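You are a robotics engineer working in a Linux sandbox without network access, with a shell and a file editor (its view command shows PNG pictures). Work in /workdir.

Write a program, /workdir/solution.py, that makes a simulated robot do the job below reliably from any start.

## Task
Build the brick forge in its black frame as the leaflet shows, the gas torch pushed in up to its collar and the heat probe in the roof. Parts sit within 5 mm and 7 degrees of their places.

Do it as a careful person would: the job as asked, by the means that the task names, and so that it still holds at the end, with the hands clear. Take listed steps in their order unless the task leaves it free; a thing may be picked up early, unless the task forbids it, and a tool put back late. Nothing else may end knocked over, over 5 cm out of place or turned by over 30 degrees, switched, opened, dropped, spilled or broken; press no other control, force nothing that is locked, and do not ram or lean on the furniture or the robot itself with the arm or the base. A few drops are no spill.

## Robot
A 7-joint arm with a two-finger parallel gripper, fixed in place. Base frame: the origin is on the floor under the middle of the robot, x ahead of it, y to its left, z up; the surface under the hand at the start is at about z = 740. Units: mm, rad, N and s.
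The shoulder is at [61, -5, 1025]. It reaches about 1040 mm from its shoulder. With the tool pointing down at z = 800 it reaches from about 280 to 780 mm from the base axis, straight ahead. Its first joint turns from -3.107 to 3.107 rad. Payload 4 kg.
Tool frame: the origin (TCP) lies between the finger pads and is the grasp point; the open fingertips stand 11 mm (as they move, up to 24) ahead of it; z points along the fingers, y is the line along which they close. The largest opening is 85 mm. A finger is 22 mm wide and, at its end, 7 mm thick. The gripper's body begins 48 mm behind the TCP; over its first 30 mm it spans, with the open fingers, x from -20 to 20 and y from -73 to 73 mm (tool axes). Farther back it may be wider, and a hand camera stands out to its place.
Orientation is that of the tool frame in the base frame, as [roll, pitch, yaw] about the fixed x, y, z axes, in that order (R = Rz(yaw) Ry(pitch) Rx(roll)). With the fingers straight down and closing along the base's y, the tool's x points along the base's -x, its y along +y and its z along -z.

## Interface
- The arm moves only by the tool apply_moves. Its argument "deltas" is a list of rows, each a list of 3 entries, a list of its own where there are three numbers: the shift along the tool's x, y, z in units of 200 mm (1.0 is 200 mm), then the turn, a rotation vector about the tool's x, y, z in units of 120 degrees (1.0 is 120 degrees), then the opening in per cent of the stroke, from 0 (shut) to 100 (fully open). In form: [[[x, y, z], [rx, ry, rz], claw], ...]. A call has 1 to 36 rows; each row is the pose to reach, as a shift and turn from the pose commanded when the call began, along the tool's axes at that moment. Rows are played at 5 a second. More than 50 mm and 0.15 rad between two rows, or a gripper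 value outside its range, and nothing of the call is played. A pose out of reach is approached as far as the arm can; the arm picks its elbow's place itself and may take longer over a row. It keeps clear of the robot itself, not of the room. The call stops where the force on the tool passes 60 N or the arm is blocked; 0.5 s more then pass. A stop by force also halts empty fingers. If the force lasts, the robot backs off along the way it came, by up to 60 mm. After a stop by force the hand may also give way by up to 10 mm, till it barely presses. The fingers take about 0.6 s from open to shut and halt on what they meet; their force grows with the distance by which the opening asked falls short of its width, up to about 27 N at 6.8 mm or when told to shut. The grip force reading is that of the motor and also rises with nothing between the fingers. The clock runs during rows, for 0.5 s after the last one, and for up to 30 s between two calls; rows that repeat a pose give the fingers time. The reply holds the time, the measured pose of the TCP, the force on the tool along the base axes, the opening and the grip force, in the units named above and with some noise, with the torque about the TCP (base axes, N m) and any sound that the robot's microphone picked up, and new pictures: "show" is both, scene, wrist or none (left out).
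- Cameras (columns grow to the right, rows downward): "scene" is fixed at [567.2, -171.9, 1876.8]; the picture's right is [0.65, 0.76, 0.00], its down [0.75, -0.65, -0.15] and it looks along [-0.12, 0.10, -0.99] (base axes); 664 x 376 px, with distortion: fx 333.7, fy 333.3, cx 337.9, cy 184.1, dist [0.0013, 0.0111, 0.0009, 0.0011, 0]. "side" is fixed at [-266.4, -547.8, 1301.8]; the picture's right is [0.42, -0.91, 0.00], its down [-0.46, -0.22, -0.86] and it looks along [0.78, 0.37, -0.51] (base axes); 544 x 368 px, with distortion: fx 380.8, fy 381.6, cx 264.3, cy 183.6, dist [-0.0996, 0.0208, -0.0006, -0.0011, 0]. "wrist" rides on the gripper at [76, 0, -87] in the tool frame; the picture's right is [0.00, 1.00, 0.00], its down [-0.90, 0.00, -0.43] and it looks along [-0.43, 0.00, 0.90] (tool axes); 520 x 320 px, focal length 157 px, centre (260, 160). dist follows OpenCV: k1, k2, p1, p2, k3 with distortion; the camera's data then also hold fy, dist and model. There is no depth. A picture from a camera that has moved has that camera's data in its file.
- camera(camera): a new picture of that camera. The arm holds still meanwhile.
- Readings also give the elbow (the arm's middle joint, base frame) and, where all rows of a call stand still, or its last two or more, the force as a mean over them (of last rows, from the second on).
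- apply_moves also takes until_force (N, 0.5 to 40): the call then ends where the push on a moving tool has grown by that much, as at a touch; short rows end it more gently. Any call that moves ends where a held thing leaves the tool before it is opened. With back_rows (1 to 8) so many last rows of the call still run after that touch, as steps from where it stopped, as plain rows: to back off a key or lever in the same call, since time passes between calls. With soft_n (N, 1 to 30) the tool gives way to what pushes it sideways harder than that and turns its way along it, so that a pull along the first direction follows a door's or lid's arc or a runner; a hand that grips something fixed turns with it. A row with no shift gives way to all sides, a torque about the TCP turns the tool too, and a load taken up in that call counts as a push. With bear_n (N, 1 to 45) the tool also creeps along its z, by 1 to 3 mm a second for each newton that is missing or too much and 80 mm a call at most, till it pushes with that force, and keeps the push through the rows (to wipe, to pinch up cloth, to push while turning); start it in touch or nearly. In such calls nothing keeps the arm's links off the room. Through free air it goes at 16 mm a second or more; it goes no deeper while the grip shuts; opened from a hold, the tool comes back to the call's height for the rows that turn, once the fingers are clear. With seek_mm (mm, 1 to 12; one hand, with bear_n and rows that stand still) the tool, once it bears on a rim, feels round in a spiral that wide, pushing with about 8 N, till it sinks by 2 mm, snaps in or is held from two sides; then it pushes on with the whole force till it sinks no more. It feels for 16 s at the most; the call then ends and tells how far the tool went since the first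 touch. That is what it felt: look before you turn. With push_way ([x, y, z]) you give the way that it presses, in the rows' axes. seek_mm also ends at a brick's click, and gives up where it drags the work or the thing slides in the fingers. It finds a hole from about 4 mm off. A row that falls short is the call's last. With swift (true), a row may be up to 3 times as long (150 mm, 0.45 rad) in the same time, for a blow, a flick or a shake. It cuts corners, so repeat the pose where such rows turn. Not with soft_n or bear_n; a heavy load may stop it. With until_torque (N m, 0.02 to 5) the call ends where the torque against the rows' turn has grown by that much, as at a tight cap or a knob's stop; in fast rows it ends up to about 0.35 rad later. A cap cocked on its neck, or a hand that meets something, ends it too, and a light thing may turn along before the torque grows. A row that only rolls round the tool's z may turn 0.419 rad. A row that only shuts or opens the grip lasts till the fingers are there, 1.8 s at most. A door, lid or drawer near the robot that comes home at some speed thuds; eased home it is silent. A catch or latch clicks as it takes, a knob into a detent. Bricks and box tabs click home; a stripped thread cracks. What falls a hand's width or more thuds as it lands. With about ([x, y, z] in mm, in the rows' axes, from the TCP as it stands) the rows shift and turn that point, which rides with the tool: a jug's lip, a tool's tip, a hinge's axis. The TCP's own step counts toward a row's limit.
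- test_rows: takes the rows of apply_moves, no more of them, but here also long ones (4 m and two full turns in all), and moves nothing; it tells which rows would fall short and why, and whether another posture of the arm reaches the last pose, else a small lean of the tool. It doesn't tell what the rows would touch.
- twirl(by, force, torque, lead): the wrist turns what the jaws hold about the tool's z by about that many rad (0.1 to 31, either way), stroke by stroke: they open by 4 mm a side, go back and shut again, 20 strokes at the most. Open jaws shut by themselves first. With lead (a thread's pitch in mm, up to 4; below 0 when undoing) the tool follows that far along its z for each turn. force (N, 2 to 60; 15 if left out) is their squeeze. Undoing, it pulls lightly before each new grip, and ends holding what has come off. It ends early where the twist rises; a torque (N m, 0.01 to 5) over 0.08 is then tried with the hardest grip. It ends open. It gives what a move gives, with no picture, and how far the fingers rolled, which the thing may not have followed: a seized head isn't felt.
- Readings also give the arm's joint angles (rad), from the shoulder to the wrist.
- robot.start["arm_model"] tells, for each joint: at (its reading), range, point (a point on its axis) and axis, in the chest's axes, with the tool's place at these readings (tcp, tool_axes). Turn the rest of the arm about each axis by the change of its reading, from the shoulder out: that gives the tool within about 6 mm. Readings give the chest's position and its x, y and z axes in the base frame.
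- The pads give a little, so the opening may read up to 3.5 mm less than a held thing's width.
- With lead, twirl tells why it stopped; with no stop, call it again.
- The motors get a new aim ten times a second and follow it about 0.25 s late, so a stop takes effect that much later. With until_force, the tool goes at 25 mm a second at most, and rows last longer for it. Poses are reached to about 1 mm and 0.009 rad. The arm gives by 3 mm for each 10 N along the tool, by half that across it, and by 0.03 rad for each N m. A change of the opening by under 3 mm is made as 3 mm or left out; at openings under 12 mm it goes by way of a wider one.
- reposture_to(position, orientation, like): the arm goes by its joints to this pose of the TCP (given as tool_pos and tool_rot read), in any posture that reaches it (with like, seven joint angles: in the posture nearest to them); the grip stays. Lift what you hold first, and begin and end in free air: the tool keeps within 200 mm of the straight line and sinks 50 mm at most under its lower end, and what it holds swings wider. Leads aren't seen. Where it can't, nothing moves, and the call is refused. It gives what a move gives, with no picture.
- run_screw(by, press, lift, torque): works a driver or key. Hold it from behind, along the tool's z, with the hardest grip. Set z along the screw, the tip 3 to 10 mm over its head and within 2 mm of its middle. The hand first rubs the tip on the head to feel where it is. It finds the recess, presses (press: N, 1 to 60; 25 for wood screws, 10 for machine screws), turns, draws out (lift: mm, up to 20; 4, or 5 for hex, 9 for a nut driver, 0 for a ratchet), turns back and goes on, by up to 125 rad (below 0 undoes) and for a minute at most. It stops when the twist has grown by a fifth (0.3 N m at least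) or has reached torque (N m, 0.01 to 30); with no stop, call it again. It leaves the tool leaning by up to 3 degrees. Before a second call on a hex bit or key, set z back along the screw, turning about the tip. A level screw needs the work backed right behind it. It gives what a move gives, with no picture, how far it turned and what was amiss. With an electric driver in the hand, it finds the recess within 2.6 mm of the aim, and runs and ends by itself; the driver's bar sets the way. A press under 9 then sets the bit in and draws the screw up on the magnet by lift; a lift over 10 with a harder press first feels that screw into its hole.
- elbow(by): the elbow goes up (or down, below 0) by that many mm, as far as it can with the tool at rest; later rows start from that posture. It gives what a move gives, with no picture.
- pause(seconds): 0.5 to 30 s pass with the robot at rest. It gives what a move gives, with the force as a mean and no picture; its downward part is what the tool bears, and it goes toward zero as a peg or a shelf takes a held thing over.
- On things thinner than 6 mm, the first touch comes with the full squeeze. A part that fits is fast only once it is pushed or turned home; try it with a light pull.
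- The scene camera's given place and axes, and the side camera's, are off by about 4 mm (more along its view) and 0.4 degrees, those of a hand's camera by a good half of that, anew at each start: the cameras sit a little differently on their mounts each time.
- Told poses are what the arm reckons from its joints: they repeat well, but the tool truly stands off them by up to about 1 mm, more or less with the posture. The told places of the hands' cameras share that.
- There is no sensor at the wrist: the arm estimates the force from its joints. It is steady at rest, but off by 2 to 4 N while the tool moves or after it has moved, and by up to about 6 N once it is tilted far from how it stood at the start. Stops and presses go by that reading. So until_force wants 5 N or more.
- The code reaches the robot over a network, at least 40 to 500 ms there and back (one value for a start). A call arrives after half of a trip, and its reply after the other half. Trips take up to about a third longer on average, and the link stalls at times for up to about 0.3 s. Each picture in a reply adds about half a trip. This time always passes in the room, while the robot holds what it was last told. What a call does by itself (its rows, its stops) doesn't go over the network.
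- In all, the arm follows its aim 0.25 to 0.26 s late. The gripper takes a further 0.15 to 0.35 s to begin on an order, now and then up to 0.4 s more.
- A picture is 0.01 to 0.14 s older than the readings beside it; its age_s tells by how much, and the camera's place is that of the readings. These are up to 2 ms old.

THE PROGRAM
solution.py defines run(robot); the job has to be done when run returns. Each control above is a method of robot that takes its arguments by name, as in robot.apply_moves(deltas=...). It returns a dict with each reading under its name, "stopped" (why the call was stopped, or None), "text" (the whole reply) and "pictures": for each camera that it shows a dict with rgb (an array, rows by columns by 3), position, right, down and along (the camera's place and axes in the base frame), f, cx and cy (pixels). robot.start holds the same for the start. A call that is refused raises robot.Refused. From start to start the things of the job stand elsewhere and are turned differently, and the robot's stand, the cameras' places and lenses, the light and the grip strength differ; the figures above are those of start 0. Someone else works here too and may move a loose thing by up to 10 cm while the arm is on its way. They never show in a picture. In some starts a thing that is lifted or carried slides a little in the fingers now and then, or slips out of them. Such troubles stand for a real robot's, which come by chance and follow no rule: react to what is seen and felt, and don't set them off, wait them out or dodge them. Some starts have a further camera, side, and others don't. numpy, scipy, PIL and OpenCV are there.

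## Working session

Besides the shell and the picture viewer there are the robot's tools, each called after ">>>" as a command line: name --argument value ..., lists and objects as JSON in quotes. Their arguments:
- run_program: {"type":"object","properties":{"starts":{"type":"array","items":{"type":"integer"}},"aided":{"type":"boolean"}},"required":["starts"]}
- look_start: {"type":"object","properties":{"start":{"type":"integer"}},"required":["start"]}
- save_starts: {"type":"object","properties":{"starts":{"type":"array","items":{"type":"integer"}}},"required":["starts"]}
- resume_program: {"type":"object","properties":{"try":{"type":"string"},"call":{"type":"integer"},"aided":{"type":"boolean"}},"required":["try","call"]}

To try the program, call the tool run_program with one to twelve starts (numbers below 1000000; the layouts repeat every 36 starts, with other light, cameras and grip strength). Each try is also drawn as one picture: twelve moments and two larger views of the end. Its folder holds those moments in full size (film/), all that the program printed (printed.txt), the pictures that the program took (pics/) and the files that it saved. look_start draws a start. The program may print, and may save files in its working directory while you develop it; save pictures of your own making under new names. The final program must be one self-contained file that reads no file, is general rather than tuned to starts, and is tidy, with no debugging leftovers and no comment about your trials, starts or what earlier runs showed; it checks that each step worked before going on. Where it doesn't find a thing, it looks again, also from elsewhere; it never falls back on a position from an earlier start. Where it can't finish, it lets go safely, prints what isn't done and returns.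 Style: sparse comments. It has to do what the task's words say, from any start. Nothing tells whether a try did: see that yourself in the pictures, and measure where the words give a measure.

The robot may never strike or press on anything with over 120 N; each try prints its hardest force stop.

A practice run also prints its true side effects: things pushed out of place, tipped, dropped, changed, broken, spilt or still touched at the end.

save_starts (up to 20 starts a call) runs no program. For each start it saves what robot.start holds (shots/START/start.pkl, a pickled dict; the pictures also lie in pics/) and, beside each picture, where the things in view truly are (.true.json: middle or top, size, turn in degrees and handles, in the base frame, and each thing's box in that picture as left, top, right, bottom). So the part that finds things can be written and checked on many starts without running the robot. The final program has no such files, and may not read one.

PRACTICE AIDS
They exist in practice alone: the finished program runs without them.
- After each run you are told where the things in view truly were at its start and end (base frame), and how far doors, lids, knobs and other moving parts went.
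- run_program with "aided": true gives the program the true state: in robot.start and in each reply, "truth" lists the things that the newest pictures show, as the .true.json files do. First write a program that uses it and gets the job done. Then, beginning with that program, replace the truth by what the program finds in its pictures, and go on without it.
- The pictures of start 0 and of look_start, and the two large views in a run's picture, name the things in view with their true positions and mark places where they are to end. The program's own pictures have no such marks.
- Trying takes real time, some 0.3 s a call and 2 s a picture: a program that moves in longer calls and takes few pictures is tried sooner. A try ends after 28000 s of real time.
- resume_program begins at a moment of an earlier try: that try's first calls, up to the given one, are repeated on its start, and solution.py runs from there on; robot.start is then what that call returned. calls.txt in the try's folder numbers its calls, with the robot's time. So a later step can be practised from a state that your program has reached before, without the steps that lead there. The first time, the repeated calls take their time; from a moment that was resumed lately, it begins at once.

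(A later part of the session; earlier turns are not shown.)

View /tmp/s.png

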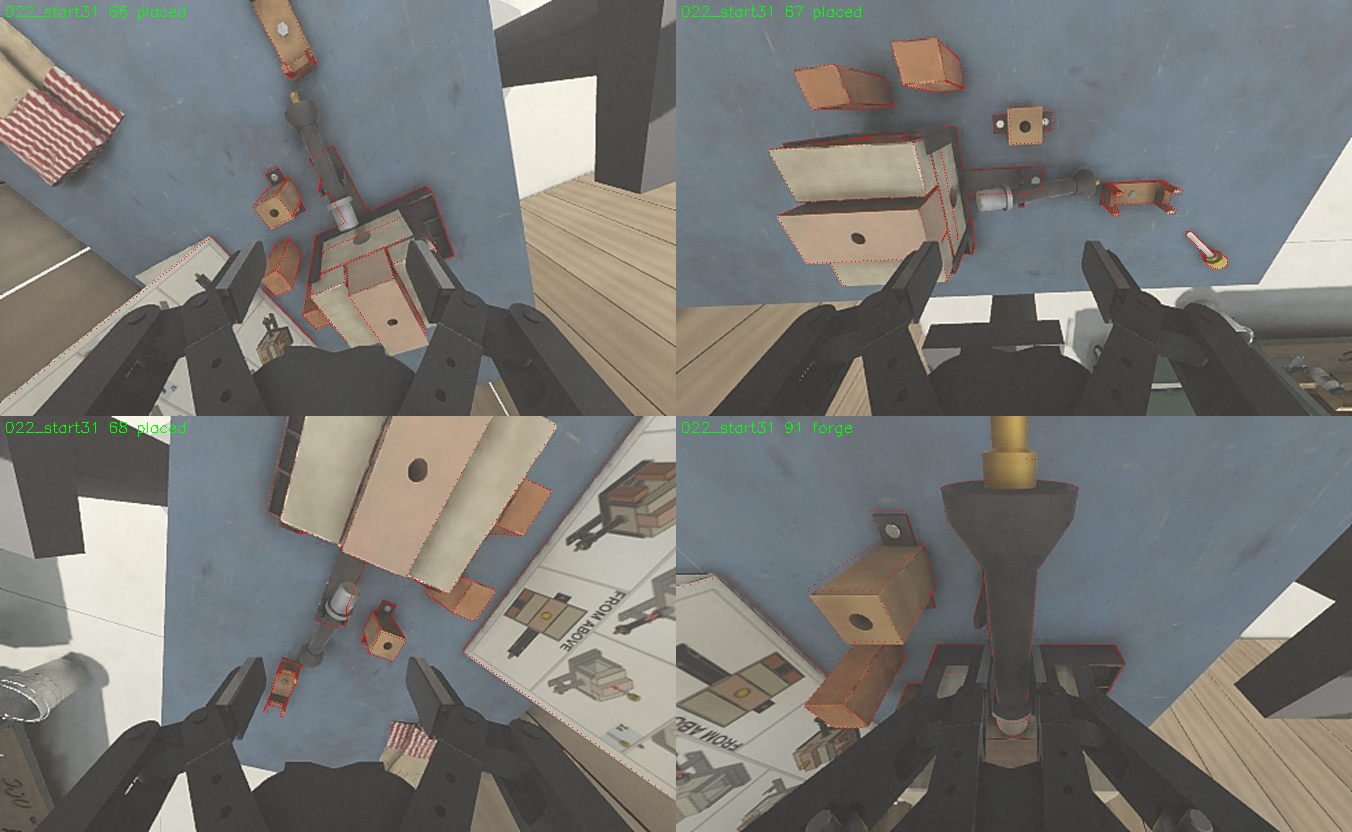

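```bash
cd /workdir; ls; wc -l src/*.py; cat build.sh; cat src/h_job.py
```

```text
build.sh
pics
runs
shots
solution.py
src
start0
tools
  173 src/a_geom.py
  171 src/b_models.py
  205 src/c_vision.py
   64 src/d_kin.py
  368 src/e_detect.py
   70 src/f_arm.py
  466 src/g_plan.py
  429 src/h_job.py
 1946 total
#!/bin/sh
cd /workdir
if [ "$1" = final ]; then cat src/[a-y]_*.py > solution.py; else cat src/[a-y]_*.py tools/dev.py > solution.py; fi
python3 -c "import solution"


# ---------------------------------------------------------------- the job

# Camera places over the table: share of its span as seen from the shoulder, distance, and the tool's outward lean.
ROUND = ((0.15, 520, 0.42), (0.5, 520, 0.42), (0.85, 520, 0.42), (0.7, 460, 0.03), (0.3, 460, 0.03))
OTHER_ROUND = ((0.05, 450, 0.2), (0.3, 620, 0.35), (0.5, 400, 0.05), (0.7, 620, 0.35), (0.95, 450, 0.2))


class Job:
    def __init__(self, robot):
        self.arm = Arm(robot)
        self.kin = self.arm.kin
        self.world = self.span = self.home = self.held = self.grip = self.G = self.width = None
        self.stands, self.harmless, self.cleared = [], [], False

    # -------- looking

    def table_span(self):
        """The bearings from the shoulder between which the scene camera shows the table."""
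        view = View(self.arm.robot.start["pictures"]["scene"], Camera())
        a, r = np.meshgrid(np.linspace(-1.9, 1.9, 190), np.linspace(450, 750, 30))
        P = np.dstack([r * np.cos(a), r * np.sin(a), 0 * r]) + [*self.kin.shoulder[:2], TABLE]
        view.camera.learn_table([view], P)
        tone, ok = view.sample(view.tone, P)
        return np.percentile(a[ok & (np.linalg.norm((tone - view.camera.table) * [0.25, 1, 1], axis=2) < 0.12)], [3, 97])

    def look_round(self, places):
        poses = []
        for share, far, lean in places:
            out = heading(np.interp(share, (0, 1), self.span))
            poses.append(self.arm.aimed(far * out + [*self.kin.shoulder[:2], TABLE + 400], np.tan(lean) * out - EZ, out))
        if self.home is None:
            self.home = poses[0]
            self.arm.reposture(self.home)
        views = []
        for T in poses if apart(self.arm.aim, poses[0])[0] < apart(self.arm.aim, poses[-1])[0] else poses[::-1]:
            if self.world is None:
                self.arm.play(self.kin.sweep(self.arm.aim, T), 85)
            else:
                self.travel(T, 85)
            views.append(self.arm.look())
        return views

    def first_survey(self):
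        self.span = self.table_span()
        views = self.look_round(ROUND)
        self.arm.camera.learn_table(views, grid(flat(*heading(self.span.mean())[:2] * 550, 0), (300, 300))[::3, ::3])
        for again in (True, False):
            table, half = find_table(views)
            finder = Finder(views, table, half, [])
            leaflet = finder.fixture(LEAFLET, Boxes([7, 0, 0], [7, 210, 5]), 3, turns=(-0.5, 0.5), colour="steel")
            frame = finder.fixture(FRAME, FRAME.boxes, 8, turns=(0, 2 * np.pi))
            if frame or not again:
                break
            views += self.look_round(OTHER_ROUND)
        if not frame:
            raise Trouble("the frame is not in sight")
        large = [frame] + [t for shape in (WALL, CROWN, ROOF, HEARTH) for t in finder.bricks(shape, 1, 0.5)]
        fit(large, [STANDING] * len(large), views, finder.known, (3, 2, 2, 1.5), calibrate=True)
        self.world = World(self.kin, table, half)
        self.world.frame, self.world.loose = frame, large[1:]
        self.world.fixed = self.stands = [leaflet] if leaflet else []
        self.take_stock(views)
        views += self.measure_frame(views)
        if not self.take_stock(views):
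            self.take_stock(views + self.look_round(OTHER_ROUND))

    def measure_frame(self, views):
        """Close views with the hand turned three ways tell the frame's place and the camera's own."""
        world, close = self.world, []
        middle = apply(world.frame.T, (-20, -30, 0))
        for turn in (-1.8, 0, 1.8):
            x = heading(azimuth(middle - self.kin.shoulder) + turn)
            T = self.arm.aimed(middle + 45 * x + 255 * EZ, -EZ, x)
            if world.reachable([T]):
                self.travel(T)
                close.append(self.arm.look())
        still = [t for t in world.loose if not t.shape.is_round]
        fit([world.frame] + still, [STANDING] * (1 + len(still)), views + close, world.things,
            (3, 2, 1.5, 1.5, 1.2), calibrate=True)
        return close

    def take_stock(self, views):
        """Keeps the loose parts that the views show where they were and seeks the rest; tells whether all are found."""
        world = self.world
        kept = [t for t in world.loose if stays(t, views, world.things)]
        finder = Finder(views, world.table, world.half, world.forge + self.stands + kept)
        for step in world.undone[:1]:
            if step.shape.is_round and finder.missing(step.shape):
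                way = step.way(world, step.goals(world)[0])
                finder.best_of([Thing(step.shape, T) for T in through(way[1], way[2:], 9)])
        for shape in PARTS:
            if not shape.is_round:
                finder.bricks(shape, sure=0.7)
        if not any(t.shape is HOLDER for t in self.stands):
            self.stands += filter(None, [finder.fixture(HOLDER, HOLDER.boxes.pick([0]), 69, (10, 35))])
        for shape in sorted(PARTS, key=lambda s: not s.is_round):
            while finder.missing(shape) and finder.anywhere(shape):
                pass
        world.loose = [t for t in finder.known if t.shape in PARTS and t not in world.forge]
        if not any(t.shape is CRADLE for t in self.stands):
            self.stands += filter(None, [finder.cradle(next((t for t in world.loose if t.shape is TORCH), None))])
        world.fixed, self.cleared = self.stands + finder.leftovers(), False
        for thing in world.loose:
            note_holes(thing, views, world.things)
        return not any(finder.missing(shape) for shape in PARTS)

    def check_placed(self, views):
        """Counts those placed parts as loose again that the views show out of their places."""
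        world = self.world
        for step, thing in reversed(list(world.placed.items())):
            good, total = edge_count(thing, views, world.things)
            if total < 60:
                continue
            others, before = [t for t in world.things if t is not thing], thing.T
            for tie in (spread((6, 6, 0.3), (0.003, 0.003, 0.06)), FREE):
                twin = Thing(step.shape, thing.T)
                fit([twin], [tie], views, others, (4, 3, 2, 1.5, 1.5))
                better = edge_count(twin, views, others)[0]
                if better > good + 0.15 * total + 20:
                    thing.T, good = twin.T, better
            covered, share = world.covering(step), good / total
            moved = thing.T is not before and not step.seated(world, thing, 1.0) and (total > 200 or not covered)
            faint = not covered and (share < 0.3 or share + agreement(thing, views, others) < 0.95)
            if moved or faint or shows_through(thing, views, others):
                print(f"the {step.name} is out of its place")
                world.unplace(step)

    def survey(self, spot):
        views = self.look_about(spot) + self.look_round(ROUND)
        if np.linalg.norm((spot - self.world.frame.at)[:2]) < 250:
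            self.check_placed(views)
        if not self.take_stock(views):
            self.take_stock(views + self.look_round(OTHER_ROUND))

    def look_from(self, eye, target):
        """A view of the target from about the eye's place, if the arm can get there."""
        out = heading(azimuth(eye - self.kin.shoulder))
        for lean, turn in itertools.product((0, 0.3, 0.55), (0, 0.8, -0.8, 1.6, -1.6, 2.4, -2.4)):
            T = self.arm.aimed(eye, np.tan(lean) * out - EZ, rot(EZ * turn) @ out)
            x, y, z = apply(inv(T @ self.arm.lens), target)
            if abs(x) < 1.1 * z and -0.65 * z < y < 0 and self.world.reachable([T]):
                if hand(85).at(T).gap(self.world.solid()) > 15 and self.world.route(self.arm.aim, T, hand(85), self.world.solid()):
                    self.travel(T, 85)
                    return [self.arm.look()]
        return []

    def look_about(self, point):
        """Close views of the point from three sides."""
        views = []
        for turn in (-2.0, 0, 2.0):
            x = heading(azimuth(point - self.kin.shoulder) + turn)
            for lean in (0, 0.25, 0.5):
                z = np.tan(lean) * heading(azimuth(point - self.kin.shoulder)) - EZ
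                T = self.arm.aimed([*(point + 95 * x)[:2], TABLE + 300], z, x)
                if self.world.reachable([T]) and self.world.route(self.arm.aim, T, hand(85), self.world.solid()):
                    self.travel(T, 85)
                    views.append(self.arm.look())
                    break
        return views

    def wall_for(self, step, walls):
        """Tells the two walls apart by the hole, looking at their sides if need be."""
        sides = list(itertools.product(sorted(walls, key=lambda t: np.linalg.norm(t.at[:2])), (1, -1)))
        while True:
            unsure, sure = sorted(walls, key=lambda t: t.hole[1])
            if sure.hole[1] > 0.25:
                return sure if (sure.hole[0] > 0.17 * sure.hole[1]) == (step is DRILLED) else unsure
            if not sides:
                raise Trouble("the walls cannot be told apart")
            wall, side = sides.pop(0)
            note_holes(wall, self.look_from(wall.at + 150 * side * wall.T[:3, 1] + 190 * EZ, wall.at), self.world.things)

    def part_for(self, step):
        world = self.world
        parts = [t for t in world.loose if t.shape is step.shape]
        if len(parts) < (sum(s.shape is WALL for s in world.undone) if step.shape is WALL else 1):
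            raise Trouble(f"the {step.name} is not in sight")
        if step.shape is WALL and len(parts) == 2:
            return self.wall_for(step, parts)
        return min(parts, key=lambda t: np.linalg.norm(t.at - step.goals(world)[0][:3, 3]))

    def confirm(self, thing, view):
        """Refines a loose thing's place from a close view, and checks that nothing about it has been moved."""
        world, before = self.world, thing.T
        tie = STANDING if world.bed(thing) else spread((6, 6, 0.7), (0.02, 0.02, 0.1))
        fit([thing], [tie], [view], world.things, (8, 5, 3, 2, 1.5))
        if apart(before, thing.T)[0] > 15 or support(thing, [view], world.things) < 0.55 \
                or agreement(thing, [view], world.things) < 0.6:
            thing.T = before
            raise Trouble(f"the {thing.name} is not where it was")
        note_holes(thing, [view], world.things)
        spots = [p for p in strange_spots(view, thing.at, world)
                 if all(np.linalg.norm(p - q) > 30 for q in self.harmless)]
        self.harmless += spots
        if spots:
            raise Trouble(f"something new lies near the {thing.name}")

    def see_held(self, view):
        """Finds how the held thing has slid or swivelled between the fingers; tells whether it could be made out."""
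        pad = apply(view.tool, EZ * (fingertip(self.width) - 10))
        self.held.T = view.tool @ inv(self.G)
        seen = track_held(self.held, facing(pad, view.tool[:3, 1], -EZ), view, self.world.things)
        self.G = inv(self.held.T) @ view.tool
        return seen

    def see_forge(self, view):
        """The arm's own errors change with its posture, so the forge is placed anew in the present view."""
        tie = spread((0.25, 0.25, 0.1), (1e-4, 1e-4, 0.002))
        fit([self.world.forge], [tie], [view], self.world.things, (2.5, 1.5, 1.2))

    # -------- moving

    def body(self, jaws=0):
        """The hand and what it holds, in the tool frame."""
        if self.held:
            return Boxes.join([hand(round(self.width)), self.held.shape.boxes.at(inv(self.G))])
        return hand(round(max(self.arm.opening, jaws)))

    def travel(self, T, jaws=None):
        rows = self.world.route(self.arm.aim, T, self.body(jaws or 0), self.world.solid(self.held))
        if rows is None:
            raise Trouble("no free way for the arm")
        arrived = self.arm.cruise(rows, jaws)
        self.check_hold()
        if not arrived:
            raise Trouble("the arm was stopped on its way")

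    def check_hold(self):
        if self.held and self.arm.opening < self.width - 6:
            thing, self.held = self.held, None
            self.world.loose.remove(thing)
            self.arm.grip(self.width)
            raise Trouble(f"the {thing.name} has slipped out of the fingers")

    def take(self, thing, grip, step):
        """Picks the thing up; tells whether the grip still served once the thing had been seen from close by."""
        arm = self.arm
        for _ in range(3):
            self.travel(grip.approach[-1], 85)
            self.confirm(thing, arm.look())
            grip = self.world.grip_for(thing, step, near=grip.T) or self.world.grip_for(thing, step, TIGHT, near=grip.T)
            if grip is None:
                return False
            far, angle = apart(arm.aim, grip.approach[-1])
            if far < 30 and angle < 0.15:
                break
        self.travel(grip.approach[-1], grip.opening)
        self.world.failed.append(grip.T)
        arm.follow(grip.approach[-2::-1] + [grip.T], until_force=8)
        if apart(arm.T, grip.T)[0] > 3.2:
            arm.follow([grip.approach[-1]])
            raise Trouble(f"the fingers met something on their way to the {thing.name}")
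        arm.grip(0)
        if not -4.5 < arm.opening - grip.width < 3 + 60 * grip.lean:
            arm.grip(grip.opening)
            arm.follow(grip.approach)
            raise Trouble(f"the fingers did not close on the {thing.name}")
        self.held, self.grip, self.width = thing, grip, grip.width
        self.G = grip.G @ pose(apply(inv(grip.T), arm.T[:3, 3]) * [1, 0, 1])
        first_try = all(apart(T, grip.T)[0] > 40 for T in self.world.failed[:-1])
        if first_try and not grip.lean and not (self.see_held(arm.look()) and apart(self.G, grip.G)[0] < 12):
            self.let_go(grip.approach, grip.opening)
            raise Trouble(f"the {thing.name} is not between the fingers as it should be")
        self.world.failed.pop()
        arm.follow(grip.lift)
        self.check_hold()
        self.see_held(arm.look())
        return True

    def let_go(self, out, opening=None):
        self.held = None
        self.arm.grip(opening or self.width + RELEASE)
        self.arm.follow(out)

    def set_aside(self, away=NOTHING):
        """Sets the held thing on the table. One that has swivelled too far is swivelled back by its touch."""
        thing, arm, world = self.held, self.arm, self.world
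        for G, avoid in itertools.product((self.G, self.grip.G), (away, NOTHING)):
            place = world.parking(thing, G, self.width, avoid)
            if place:
                break
        else:
            raise Trouble(f"no room to set the {thing.name} down")
        goal, out = place
        upright = G is self.G
        self.travel(world.raised(goal @ G, self.body(), OVERHEAD + 4, 900))
        seen = self.see_held(arm.look())
        T = goal @ (self.G if upright else G)
        if seen and upright:
            arm.follow([shifted(T, 30 * EZ)])
        arm.follow([shifted(T, -(1.5 if seen else 10) * EZ)], until_force=6)
        self.check_hold()
        thing.T = goal
        self.let_go([shifted(P, arm.aim[:3, 3] - out[0][:3, 3]) for P in out[1:]])

    def seat(self, step):
        """Brings the held part to its place and lets go; tells whether the way it is held allowed that."""
        world, arm, thing = self.world, self.arm, self.held
        plan = world.seating(step, self.G, self.width, world.solid(thing), -1.0)
        if plan is None:
            return False
        goal, axes = plan[1], world.frame.T[:3, :3]
        way = step.way(world, goal @ self.G)
        self.travel(way[0])
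        for nudge in step.nudges:
            arm.follow(way[1:2], until_force=9)
            self.check_hold()
            view = arm.look()
            seen = self.see_held(view)
            self.see_forge(view)
            goal = step.nearest(world, goal)
            T = shifted(goal @ self.G, axes @ nudge)
            plan = seen and world.put(step.way(world, T), self.width, world.solid(thing), -1.0)
            if not plan:
                break
            way = step.way(world, T)
            arm.follow(way[1:] + [shifted(way[-1], 1.2 * axes @ step.inward)], until_force=9)
            self.check_hold()
            self.see_held(arm.look())
            if step.seated(world, thing):
                thing.T = goal
                self.let_go(plan[1])
                return True
            detours = [apart(a, arm.T)[0] + apart(b, arm.T)[0] - apart(a, b)[0] for a, b in zip(way, way[1:])]
            arm.follow(way[max(np.argmin(detours), 1):0:-1], until_force=15)
        arm.follow(way[:1])
        if plan:
            raise Trouble(f"the {step.name} does not go into its place")
        return False

    def see_placed(self, step, thing):
        world, view = self.world, self.arm.look()
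        fit([thing], [spread((2, 2, 0.5), (0.01, 0.01, 0.03))], [view], world.things, (4, 3, 2, 1.5))
        if support(thing, [view], world.things) < 0.45 or shows_through(thing, [view], world.things):
            raise Trouble(f"the {step.name} is not seen in its place")

    def shove(self, push):
        arm = self.arm
        self.travel(push.down[0], 85)
        self.confirm(push.thing, arm.look())
        arm.grip(0)
        if arm.follow(push.down[1:], until_force=8):
            arm.follow([push.end], until_force=12)
        arm.follow([shifted(T, arm.aim[:3, 3] - push.end[:3, 3]) for T in push.up])
        self.survey(arm.aim[:3, 3])

    def carry_out(self, move):
        if isinstance(move, Push):
            self.shove(move)
        elif self.take(move.thing, move.grip, move.step):
            if move.step and self.seat(move.step):
                self.see_placed(move.step, move.thing)
            else:
                self.set_aside(move.away)

    def clear_hand(self):
        """Lifts the hand, brings the arm back into its usual posture and sets down what is held."""
        arm = self.arm
        arm.follow(self.world.rise(arm.aim, EZ, self.body()), until_force=15)
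        if not arm.in_posture:
            arm.follow([self.world.raised(arm.aim, self.body(), 270, 900)])
            arm.reposture(self.home)
        self.check_hold()
        if self.held:
            self.set_aside()

    def advance(self, step):
        """Makes one move toward the step's end, or counts it as done if its part is in place."""
        world, part, move = self.world, self.part_for(step), None
        if not step.seated(world, part, 0.5):
            moves = () if self.cleared else (world.aside(t, NOTHING) for t in world.walled_in(part))
            move = next(filter(None, moves), None)
            self.cleared = move is None
            move = move or world.next_move(step, part)
        if move:
            self.carry_out(move)
        elif step.seated(world, part, 2.5):
            world.loose.remove(part)
            world.placed[step] = part
        else:
            raise Trouble(f"the {step.name} cannot be reached")

    def build(self):
        self.first_survey()
        world, troubled = self.world, False
        moves, troubles = collections.Counter(), collections.Counter()
        while world.undone:
            step = world.undone[0]
            moves[step] += 1
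            if moves[step] > 30 or max(troubles.values(), default=0) > 6:
                raise Trouble(f"the {step.name} could not be placed")
            try:
                if troubled:
                    spot = self.arm.aim[:3, 3]
                    self.clear_hand()
                    self.survey(spot)
                    troubled = False
                self.advance(world.undone[0])
                if not world.undone:
                    self.check_placed(self.look_about(world.frame.at))
            except Trouble as trouble:
                print(f"{step.name}: {trouble}")
                troubles[step, str(trouble)] += 1
                troubled = True

    def withdraw(self):
        """Leaves the hand empty and clear of everything."""
        if self.held:
            try:
                self.clear_hand()
            except Trouble:
                if self.held:
                    self.arm.follow([shifted(self.arm.aim, (TABLE - self.arm.aim[2, 3]) * EZ)], until_force=6)
                    self.let_go([shifted(self.arm.aim, 100 * EZ)])
        if self.world:
            self.travel(self.world.raised(self.arm.aim, self.body(), 280, 480))


def run(robot):
    job = Job(robot)
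    for part in (job.build, job.withdraw):
        try:
            part()
        except (Trouble, robot.Refused) as trouble:
            print(f"stopped: {trouble}")
    undone = [step.name for step in (job.world.undone if job.world else STEPS)]
    print("not done: " + ", ".join(undone) if undone else "the forge is built")
```

```bash
cd /workdir; cat src/g_plan.py
```

```text
# ---------------------------------------------------------------- planning

class Step:
    """A part's place in the frame's axes, and the offsets by which it gets there.

    The first offset is above all else, the second is the last one in free air. A part that goes into the part of
    another step, its base, follows that one's shift."""

    def __init__(self, name, shape, place, entry, R=None, base=None):
        self.name, self.shape, self.T, self.base = name, shape, pose(place, R), base
        self.entry = np.array(entry, float)
        self.inward = EY if shape is TORCH else -EZ
        across, size = EZ if shape is TORCH else EY, 3.0 if shape is PROBE else 1.4
        self.nudges = [size * (a * EX + b * across) for a, b in NUDGES]
        # A part in a hole is guided by it, and the probe adds its own play to that of its brick.
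        self.play = SEATED + 6 * shape.is_round * (1 - np.abs(self.inward)) - 0.9 * (shape is CROWN) * EY

    def goals(self, world):
        if self.shape is PROBE:
            turns = [EX * a for a in np.arange(16) * np.pi / 8]
        else:
            turns = [0 * EX] + ([] if self.shape is TORCH else list(np.pi * np.eye(3)))
        T = world.frame.T @ self.T
        if self.base in world.placed:
            T = shifted(T, (world.placed[self.base].at - apply(world.frame.T, self.base.T[:3, 3])) * [1, 1, 0])
        return [T @ pose(R=rot(w)) for w in turns]

    def nearest(self, world, T):
        return min(self.goals(world), key=lambda goal: apart(goal, T)[1])

    def way(self, world, T):
        return [shifted(T, world.frame.T[:3, :3] @ d) for d in self.entry]

    def error(self, world, thing):
        """How far the thing's corners, or the ends of its axis, lie from their places, in the frame's axes."""
        P = np.outer(self.shape.profile[[0, -1], 0], EX) if self.shape.is_round else self.shape.boxes.corners()[0]
        return (apply(thing.T, P) - apply(self.nearest(world, thing.T), P)) @ world.frame.T[:3, :3]

    def seated(self, world, thing, slack=0.0):
        return (np.abs(self.error(world, thing)) < self.play + slack).all()


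def wall_step(name, side):
    """In beside the posts' flanges, back to the plate, out to the posts, down."""
    entry = [(-4, -16, 104), (-4, -16, 36), (-3, -15, 23), (0.8, -15, 23), (0.8, 1.2, 23), (0.5, 1, 0)]
    return Step(name, WALL, (0, 44.5 * side, LEDGE + 38), np.multiply(entry, (1, side, 1)))


def roof_step(name, end):
    entry = [(-4, 0, 50), (-4, 0, 26), (-4, 0, 6), (1, 0, 5), (1, 0, 0)]
    return Step(name, ROOF, (52 * end, 0, EAVES + 16), np.multiply(entry, (end, 1, 1)))


def door_step(name, side):
    entry = [(-12, 0, 110), (-7, 0, 30), (0.3, 0, 20), (0.3, 0, 0)]
    return Step(name, DOOR, (-97, 40.5 * side, FLOOR + 41), entry)


SEATED = np.array([3.5, 3.5, 2.4])
NUDGES = ((0, 0), (0, -1), (0, 1), (-1, 0), (1, 0), (0, -2), (0, 2))
EAVES = LEDGE + 76
PLAIN, DRILLED = wall_step("plain wall", 1), wall_step("drilled wall", -1)
MIDDLE = Step("drilled roof brick", CROWN, (0, 0, EAVES + 26), [(0, 0, 64), (0, 0, 42), (0, 0, 0)])
STEPS = [
    Step("hearth slab", HEARTH, (0, 0, FLOOR + 11), [(-4, 0, 110), (-4, 0, 48), (-4, 0, 22), (0.6, 0, 17), (0.6, 0, 0)]),
    PLAIN, DRILLED,
    Step("back brick", BACK, (60, 0, FLOOR + 51.75), [(-6, 0, 92), (-6, 0, 68), (-5, 0, 6), (0.5, 0, 5), (0.5, 0, 0)]),
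    roof_step("back roof brick", 1), roof_step("front roof brick", -1), MIDDLE,
    Step("gas torch", TORCH, (0, -120.5, 58), [(0, -42, 65), (0, -38, 24), (0, -35, 0.5), (0, 0, 0.5)],
         rot(EZ * np.pi / 2), DRILLED),
    Step("heat probe", PROBE, (0, 0, EAVES + 32.5), [(0, 0, 96), (0, 0, 76), (0, 0, 0)], rot(EY * np.pi / 2), MIDDLE),
    door_step("left door", 1), door_step("right door", -1)]
TILTS = [s * t for t in (0, 0.12, 0.24, 0.37, 0.5, 0.65, 0.8, 0.92) for s in {1, -1 if t else 1}]
OVERHEAD = 96.0
WIDEST, RELEASE = 78.0, 10.0
ROOMY, TIGHT = 2.5, 0.5
NOTHING = Boxes([], [])


def last_step(shape):
    return max(k for k, step in enumerate(STEPS) if step.shape is shape)


def levelled(T):
    """The same pose of a turned shape, rolled so that its y axis lies level."""
    y = np.cross(EZ, T[:3, 0]) if abs(T[2, 0]) < 0.98 else T[:3, 1]
    return facing(T[:3, 3], np.cross(T[:3, 0], y), T[:3, 0])


def holds(thing):
    """Where the pads may take the thing: point, closing axis, top, how far the tips pass the point, width, cost."""
    if thing.shape is TORCH:
        spots = [(x, 21, abs(x - 26) / 40) for x in (30, 36, 23, 10, -8, -28)] + [(76, 25, 2.5)]
        return [(EX * x, EY, EZ, d, w, c + (13 - d) / 16) for x, w, c in spots for d in (13, 9, 5)]
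    if thing.shape is PROBE:
        spots = ((-35.5, 28, 0), (-4, 10, 2.5), (10, 10, 3), (24, 10, 4))
        return [(EX * x, EY, EZ, d, w, c + (9 - d) / 8) for x, w, c in spots for d in (9, 6, 4)]
    h, axes, found = thing.shape.boxes.h[0], np.eye(3), []
    k = np.abs(thing.T[2, :3]).argmax()
    top = axes[k] * np.sign(thing.T[2, k])
    for j in (j for j in range(3) if j != k and h[j] < WIDEST / 2):
        i = 3 - j - k
        for shift, depth in itertools.product((0, -5, 5, -14, 14, -26, 26, -42, 42), (28, 20, 14, 10)):
            if abs(shift) < max(h[i] - 10, 6) and depth < 2 * h[k]:
                cost = abs(shift) / 18 + (shift / 30) ** 2 + 12 / depth + (depth < 12) + (h[j] > h[i]) * 0.1
                found.append((axes[i] * shift + top * (h[k] - depth / 2), axes[j], top, depth / 2, 2 * h[j], cost))
    return found


def turns_needed(shape, T):
    """How many quarter turns in the hand, each about the line along which the fingers close, set a brick upright."""
    k = np.abs(T[2, :3]).argmax()
    return 0 if shape.is_round or k == 2 else 1 if shape.boxes.h[0][1 - k] < WIDEST / 2 else 2


class Grip:
    """G is the tool in the thing's axes, T the tool at the pick. A leaning pick tips the thing into line with it."""

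    def __init__(self, G, T, width, cost, lean):
        self.G, self.T, self.width, self.cost, self.lean = G, T, width, cost, lean
        self.opening = self.approach = self.lift = None


# A move with no step sets the thing aside, away from some boxes.
Move = collections.namedtuple("Move", "thing grip step away")
Push = collections.namedtuple("Push", "thing down end up")


class World:
    def __init__(self, kin, table, half):
        self.kin, self.table, self.half = kin, table, half
        self.frame, self.fixed, self.loose, self.placed, self.failed = None, [], [], {}, []
        x, y = half + 20
        self.top = Boxes.spans([(-x, x, -y, y, -50, 0)]).at(table)
        self.overhead = Boxes.spans([(-x, x, -y, y, 0, OVERHEAD - 12)]).at(table)
        self.room = Boxes.join([
            Boxes.spans(mirrored([(-x, x, y, y + 50, 0, 900)]) + [(x, x + 50, -y, y, 0, 900)]).at(table),
            Boxes.spans([(-65, 65, -65, 65, 0, 360)]).at(flat(*kin.shoulder[:2], 0))])

    @property
    def forge(self):
        return [self.frame, *self.placed.values()]

    @property
    def things(self):
        return self.forge + self.fixed + self.loose

    @property
    def undone(self):
        return [step for step in STEPS if step not in self.placed]

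    def solid(self, *without):
        return Boxes.join([self.room] + [t.boxes for t in self.things if t not in without])

    def covering(self, step):
        """The later steps whose parts stand in the way of this one's."""
        way = self.placed[step].shape.boxes.along(step.way(self, step.nearest(self, self.placed[step].T)))
        return [s for s in STEPS[STEPS.index(step) + 1:] if s in self.placed and way.gap(self.placed[s].boxes) < -0.8]

    def unplace(self, step):
        for later in self.covering(step):
            if later in self.placed:
                self.unplace(later)
        self.loose.append(self.placed.pop(step))

    def bed(self, thing):
        """Sets a thing that lies nearly at rest exactly on the table or in its stand; tells whether it does."""
        T = levelled(thing.T) if thing.shape.is_round else thing.T
        stands = [t for t in self.fixed if t.shape is CRADLE and np.hypot(*(t.at - thing.at)[:2]) < 15]
        play = 3.5 if thing.boxes.gap(self.solid(thing, *stands)) > 1 else 0.5
        for rest in [pose(CRADLED * EZ)] if stands else thing.shape.rests:
            up = T[:3, :3] @ rest[2, :3]
            if np.linalg.norm(up - EZ) < 0.025 * play and abs(T[2, 3] - TABLE - rest[2, 3]) < play:
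                thing.T = shifted(turned(T, np.cross(up, EZ)), (TABLE + rest[2, 3] - T[2, 3]) * EZ)
                return True
        return False

    def reachable(self, poses):
        return all(self.kin.ease(T) > 0 for T in poses)

    def route(self, A, B, body, solid):
        """Rows from A to B that keep the body clear of everything; None where there are none."""
        need, wide = min(12, body.along([A, B]).gap(solid) - 1.5), Boxes.join([solid, self.overhead])
        for level, far in ((0, 900), (135, 900), (180, 900), (135, 600), (200, 900), (200, 560), (240, 520), (300, 480)):
            up, down = (self.climb(T, body, level, far) for T in (A, B))
            rows = through(A, up) + self.kin.sweep(up[-1], down[-1]) + through(down[-1], down[::-1] + [B])
            poses = through(A, rows, 20)
            midway = [T for T in poses if all(np.hypot(*(T - E)[:2, 3]) > 30 or apart(T, E)[1] > 0.35 for E in (A, B))]
            if all(self.kin.ease(T) > -0.06 for T in (up[-1], down[-1])) and body.along(midway).gap(wide) > 12 \
                    and body.along(poses).gap(solid) > need:
                return rows
        return None

    def climb(self, T, body, level, far):
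        """Poses that lift the body to that level, as straight as the arm can, and then draw it in."""
        levels = np.arange(body.at(T).corners()[..., 2].min() - TABLE + 33, level + 32, 33).clip(max=level)
        return [self.raised(T, body, h, 900) for h in levels] + [self.raised(T, body, level, far)]

    def raised(self, T, body, level, far):
        """The pose with the body lifted to that level; where the wrist cannot follow, the whole arm swings up."""
        out = (T[:3, 3] - self.kin.shoulder) * [1, 1, 0]
        up = max(0, TABLE + level - body.at(T).corners()[..., 2].min())
        lifted = self.kin.within(shifted(T, up * EZ - unit(out) * max(0, np.linalg.norm(out) - far)))
        if self.kin.ease(lifted) > -0.06:
            return lifted
        return turned(T, np.cross(out, EZ) * up / (out @ out), self.kin.shoulder)

    def grips(self, thing):
        """All ways to take the thing from above, the most promising first."""
        is_round = thing.shape.is_round
        if is_round:
            thing.T = levelled(thing.T)
        leans = (0, 0.2, -0.2, 0.4, -0.4, 0.6, -0.6) if is_round else (0, 0.08, 0.15, 0.22, 0.3, 0.38, 0.46, -0.2, -0.4)
        if is_round and abs(thing.T[2, 0]) > 0.7:
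            leans = np.arange(-5, 7) * np.pi / 6
        outward, options = heading(azimuth(thing.at - self.kin.shoulder)), []
        for p, axis, top, beyond, width, cost in holds(thing):
            along, about = np.cross(axis, top), apply(thing.T, p)
            hinge = thing.T[:3, :3] @ along
            hinge = hinge * (1 if is_round or np.cross(hinge, -EZ) @ outward > 0 else -1)
            turns = [turned(np.eye(4), hinge * lean, about) @ thing.T for lean in leans]
            for tilt in TILTS:
                z = along * np.sin(tilt) - top * np.cos(tilt)
                G = facing(p + z * (beyond - fingertip(width)), z, np.cross(axis, z))
                for G in (G, G * [-1, -1, 1, 1]):
                    base = cost + 2.5 * thing.shape.end_on(apply(G, EYE))
                    for lean, turn in zip(leans, turns):
                        T, lean = turn @ G, 0 if is_round else abs(lean)
                        if T[2, 2] < -0.55:
                            options.append(Grip(G, T, width, base + 8 * lean + (lean > 0) + 3 * (1 + T[2, 2]), lean))
        return sorted(options, key=lambda g: g.cost)

    def rise(self, T, way, body):
        """Poses that lead from T along the way till the body is above all loose things."""
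        far = max(45, (TABLE + OVERHEAD + 4 - body.at(T).corners()[..., 2].min()) / way[2])
        return [self.kin.within(shifted(T, way * s)) for s in np.linspace(0, far, int(far / 14) + 2)[1:]]

    def pick(self, thing, grip, solid, margin):
        """Finds the grip its opening and its ways in and out. Gives the cost of their tightness, or None."""
        shut = hand(round(grip.width))
        own = thing.shape.boxes.at(inv(grip.G))
        if shut.at(grip.T).gap(self.top) < 1.5 or shut.grown(-0.6).gap(own) < -0.5 * thing.shape.is_round:
            return None
        if shut.at(grip.T).gap(solid) < margin + 0.5:
            return None
        options = []
        for spare in (26, 18, 12, 8):
            opening = min(85, round(grip.width + spare))
            body = hand(opening)
            if body.at(grip.T).gap(self.top) < 1.5:
                continue
            for way in (-grip.T[:3, 2], EZ):
                path = self.rise(grip.T, way, body)
                swept = Boxes.join([body.along([grip.T, *path]), shut.at(grip.T)])
                gap = min(swept.gap(solid), 1.5 * body.along([grip.T, *path]).gap(thing.boxes))
                if gap > margin and self.reachable(path[-1:]):
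                    options.append((5 / (gap + 0.7) - 0.001 * spare, opening, path))
                if gap > 8 or grip.T[2, 2] < -0.999:
                    break
            if options and options[-1][0] < 0.4:
                break
        if not options:
            return None
        cost, grip.opening, grip.approach = min(options, key=lambda o: o[0])
        stuck = thing.shape is TORCH and DRILLED in self.placed and thing.boxes.gap(self.placed[DRILLED].boxes) < 1
        drawn = [shifted(grip.T, -40 * stuck * thing.T[:3, 0])]
        for way in (EZ, -grip.T[:3, 2]):
            path = self.rise(drawn[0], way, Boxes.join([shut, own]))
            grip.lift = drawn * int(stuck) + path
            if self.reachable(path[-1:]) and shut.along(grip.lift).gap(solid) > margin - 0.5 \
                    and own.along(path).gap(solid) > min(0.5, thing.boxes.gap(solid) - 1):
                return cost
        return None

    def put(self, way, width, solid, margin=1.5):
        """The cost of the hand's taking this way in and its way out again, or None."""
        end = way[-1]
        if end[2, 2] > -0.55 or not self.reachable([end, way[0]]):
            return None
        body = hand(min(85, round(width + RELEASE)))
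        swept = Boxes.join([hand(round(width)).along(through(way[0], way, 15)), body.at(end)])
        gap = min(swept.gap(solid), swept.gap(self.top))
        if gap < margin:
            return None
        for out in (-end[:3, 2], EZ):
            path = self.rise(end, out, body)
            if body.along(path).gap(solid) > margin and self.reachable(path[-1:]):
                return 3 / max(gap, 0.5) + 3 * (1 + end[2, 2]) + 2 * max(0, 0.3 - self.kin.ease(end)), path
        return None

    def seating(self, step, G, width, solid, margin):
        """The best of the step's goals for a thing held by G, as (cost, goal, way out), or None."""
        options = []
        for goal in step.goals(self):
            result = self.put(step.way(self, goal @ G), width, solid, margin)
            if result:
                options.append((result[0], goal, result[1]))
        return min(options, key=lambda o: o[0], default=None)

    def grip_for(self, thing, step, margin=ROOMY, solid=None, near=None):
        """The best grip for the step, or with no step for setting the thing aside; None where there is none."""
        solid = solid or self.solid(thing)
        if step and turns_needed(thing.shape, thing.T):
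            return None
        best, least, sequels, stop = None, np.inf, {}, np.inf
        for grip in self.grips(thing):
            if grip.cost > min(least - 0.6, stop):
                break
            ease, key = self.kin.ease(grip.T), id(grip.G)
            if not step and key not in sequels:
                sequels[key] = self.resting(thing, grip.G, grip.width)
            if step and step.shape.is_round and step.shape.end_on(apply(grip.G, EYE)):
                continue
            if ease <= 0 or not sequels.get(key, True) or grip.cost + sequels.get(key, [0])[0] > least:
                continue
            tightness = self.pick(thing, grip, solid, margin)
            if tightness is None:
                continue
            if key not in sequels:
                sequels[key] = self.seating(step, grip.G, grip.width, solid, 0.6 * margin)
            if sequels[key]:
                failures = sum(np.less(apart(T, grip.T), (12, 0.2)).all() for T in self.failed)
                cost = grip.cost + tightness + 2 * max(0, 0.3 - ease) + sequels[key][0] + 2 * failures
                if near is not None:
                    cost += 0.4 * min(1.0, apart(near, grip.T)[1] * 5)
                if cost < least:
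                    best, least = grip, cost
                    stop = min(stop, grip.cost + 1.2 + tightness) if step and not failures else stop
        return best

    def resting(self, thing, G, width):
        """How a thing held by G is best set on the table, as (cost, pose): upright, else turned a step that way."""
        options, aim = [], max(turns_needed(thing.shape, thing.T) - 1, 0)
        for T in thing.shape.rests:
            tool = T @ G
            if tool[2, 2] < -0.55 and hand(round(width)).at(tool).corners()[..., 2].min() > 1.5:
                options.append((3 * (1 + tool[2, 2]) + 10 * (turns_needed(thing.shape, T) - aim), T))
        return min(options, key=lambda o: o[0], default=None)

    def parking(self, thing, G, width, away):
        """A free place on the table for the held thing, away from those boxes and easy to take from: (goal, way out)."""
        rest, solid = self.resting(thing, G, width), self.solid(thing)
        if rest is None:
            return None
        P = grid(self.table, self.half)[::3, ::3]
        site = Boxes.spans([(-190, 120, -110, 110, 0, 50), (-60, 60, -270, 0, 0, 50)]).at(self.frame.T)
        crowd = Boxes.join([solid, site, away])
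        room = np.array([crowd.distance(row + 15 * EZ) for row in P])
        room = np.minimum(room, (self.half - np.abs(apply(inv(self.table), P)[..., :2])).min(2))
        far = np.linalg.norm((P - self.kin.shoulder)[..., :2], axis=2)
        outline = thing.shape.boxes.at(rest[1]).corners().reshape(-1, 3)
        outline = np.concatenate([outline * f for f in (1, 0.5, 0)])
        options = []
        for i, j in zip(*np.nonzero((room > 45) & (far > 300) & (far < 660))):
            for yaw in np.arange(8) * np.pi / 4 if i % 2 == j % 2 == 0 else ():
                T = flat(*P[i, j, :2], azimuth(P[i, j] - self.kin.shoulder) + yaw)
                u, v = np.round(apply(inv(self.table) @ T, outline)[:, :2] / (3 * CELL) + np.divide(room.shape, 2)).T
                gap = room[np.int32(u.clip(0, len(room) - 1)), np.int32(v.clip(0, room.shape[1] - 1))].min()
                cost = 60 / max(gap, 1) + abs(far[i, j] - 480) / 150 + np.linalg.norm(P[i, j] - thing.at) / 600
                if gap > 22:
                    options.append((cost, T @ rest[1]))
        turns = turns_needed(thing.shape, rest[1])
        step = next((s for s in self.undone if s.shape is thing.shape and not turns), None)
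        found = []
        for _, goal in sorted(options, key=lambda o: o[0])[:200]:
            result = self.put([shifted(goal @ G, EZ * (OVERHEAD + 4)), goal @ G], width, solid)
            if result and result[0] < 2.5 + 3 * (1 + (rest[1] @ G)[2, 2]):
                found.append((goal, result[1]))
                twin = Thing(thing.shape, goal)
                grip = self.grip_for(twin, step, solid=solid)
                if grip and (step or self.resting(twin, grip.G, grip.width)[0] < 5):
                    return found[-1]
                if len(found) > 5:
                    break
        return found[0] if found else None

    def hinders(self, step, thing):
        """The loose things that keep the thing from being brought to the step's place."""
        goal = Thing(step.shape, step.goals(self)[0])
        path = step.shape.boxes.along(through(goal.T, step.way(self, goal.T)[::-1], 15))
        near = sorted((t for t in self.loose if t is not thing and t.boxes.distance(goal.at)[0] < 220),
                      key=lambda t: t.boxes.distance(goal.at)[0])
        chamber = Boxes.spans([(-114, 77, -61, 61, 0, 150)]).at(self.frame.T)
        inside = [t for t in near if t.boxes.gap(path) < 4 or t.boxes.gap(chamber) < -1]
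        if inside:
            return sorted(inside, key=lambda t: -last_step(t.shape))
        tools = {id(g.G): g for g in self.grips(goal)[:600]}.values()
        for count in range(len(near) + 1):
            solid = self.solid(thing, *near[:count])
            if any(self.seating(step, g.G, g.width, solid, 0.6 * ROOMY) for g in tools):
                return near[count - 1:count] if count else []
        return []

    def walled_in(self, part):
        """The loose things, but for that part, that the growing forge would put out of the hand's reach."""
        found = []
        for thing in self.loose:
            last = last_step(thing.shape)
            if thing is not part and thing.boxes.distance(self.frame.at)[0] < 200 and last:
                built = [s.shape.boxes.at(self.frame.T @ s.T) for s in STEPS[:last]]
                solid = Boxes.join([self.solid(*self.loose)] + built)
                if not self.grip_for(thing, None, solid=solid):
                    found.append(thing)
        return found

    def next_move(self, step, thing):
        """What to carry next for the step's sake; None where nothing helps."""
        place = step.shape.boxes.at(step.goals(self)[0]).grown(70)
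        for other in self.hinders(step, thing):
            move = self.aside(other, place)
            if move:
                return move
        grip = self.grip_for(thing, step)
        return Move(thing, grip, step, NOTHING) if grip else self.aside(thing, NOTHING)

    def aside(self, thing, away, waiting=()):
        """The move that sets the thing aside, or first a neighbour that is in the hand's way, or else a push."""
        grip = self.grip_for(thing, None)
        if grip is None and len(waiting) < 2:
            bare = self.solid(*self.loose)
            grip = self.grip_for(thing, None, solid=bare) or self.grip_for(thing, None, TIGHT, bare)
            if grip:
                swept = hand(grip.opening).along([grip.T, *grip.approach, *grip.lift])
                swept = Boxes.join([swept, thing.shape.boxes.at(inv(grip.G)).along(grip.lift)])
                for other in sorted(self.loose, key=lambda t: t.boxes.gap(swept)):
                    if other is not thing and other not in waiting and other.boxes.gap(swept) < ROOMY + 1:
                        move = self.aside(other, Boxes.join([away, thing.boxes.grown(60)]), (*waiting, thing))
                        if move:
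                            return move
                grip = self.grip_for(thing, None, TIGHT)
        return Move(thing, grip, None, away) if grip else self.push(thing)

    def push(self, thing):
        """A push with shut fingers that slides the thing out to where it can be taken; None where there is none."""
        solid, size = self.solid(thing), np.ptp(thing.shape.boxes.corners(), axis=(0, 1))
        length = max((thing.T[:3, :3] * size).T, key=lambda v: np.hypot(*v[:2]))
        for turn, far in itertools.product((0, 4, 2, 6, 1, 3, 5, 7), (45, 80, 120)):
            way = heading(azimuth(length) + turn * np.pi / 4)
            twin = Thing(thing.shape, shifted(thing.T, far * way))
            if thing.shape.boxes.along(between(thing.T, twin.T, 8)).gap(solid) > min(1, thing.boxes.gap(solid) - 1) \
                    and (np.abs(apply(inv(self.table), twin.at)[:2]) < self.half - 50).all() \
                    and self.grip_for(twin, None, 2 * ROOMY, solid):
                push = self.stroke(thing, way, far, Boxes.join([solid, self.top]))
                if push:
                    return push
        return None

    def stroke(self, thing, way, far, solid):
        """The fingers' way down behind the thing, on with it so far, and up again."""
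        body, side, corners = hand(0), np.cross(EZ, way), thing.boxes.corners()
        tip = np.r_[thing.at[:2], max(corners[..., 2].min(), TABLE) + 9] + way * ((corners - thing.at) @ way).min()
        slants = itertools.product((0, -0.3, 0.3, 0.7), (0, 0.15, -0.15, 0.35, -0.35, 0.6, -0.6), (0, 0.2, -0.2))
        for (ahead, across, off), x in itertools.product(sorted(slants, key=np.linalg.norm), (side, -side, way, -way)):
            z = unit(ahead * way + across * side - EZ)
            poses = (facing(tip + 45 * off * side - back * way - fingertip(0) * z, z, x) for back in range(12, 90, 3))
            T = next((T for T in poses if body.at(T).gap(thing.boxes) > 4), None)
            if T is None or not self.reachable([T]) or body.at(T).gap(solid) < 2:
                continue
            end, back = shifted(T, (far + 6) * way), shifted(T, far * way)
            down, up = self.rise(T, EZ, body)[::-1] + [T], [back] + self.rise(back, EZ, body)
            if self.reachable([down[0], end, up[-1]]) and body.along(down).gap(thing.boxes) > 3 \
                    and body.along(down + between(T, end, 10) + up).gap(solid) > 2:
                return Push(thing, down, end, up)
        return None
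```

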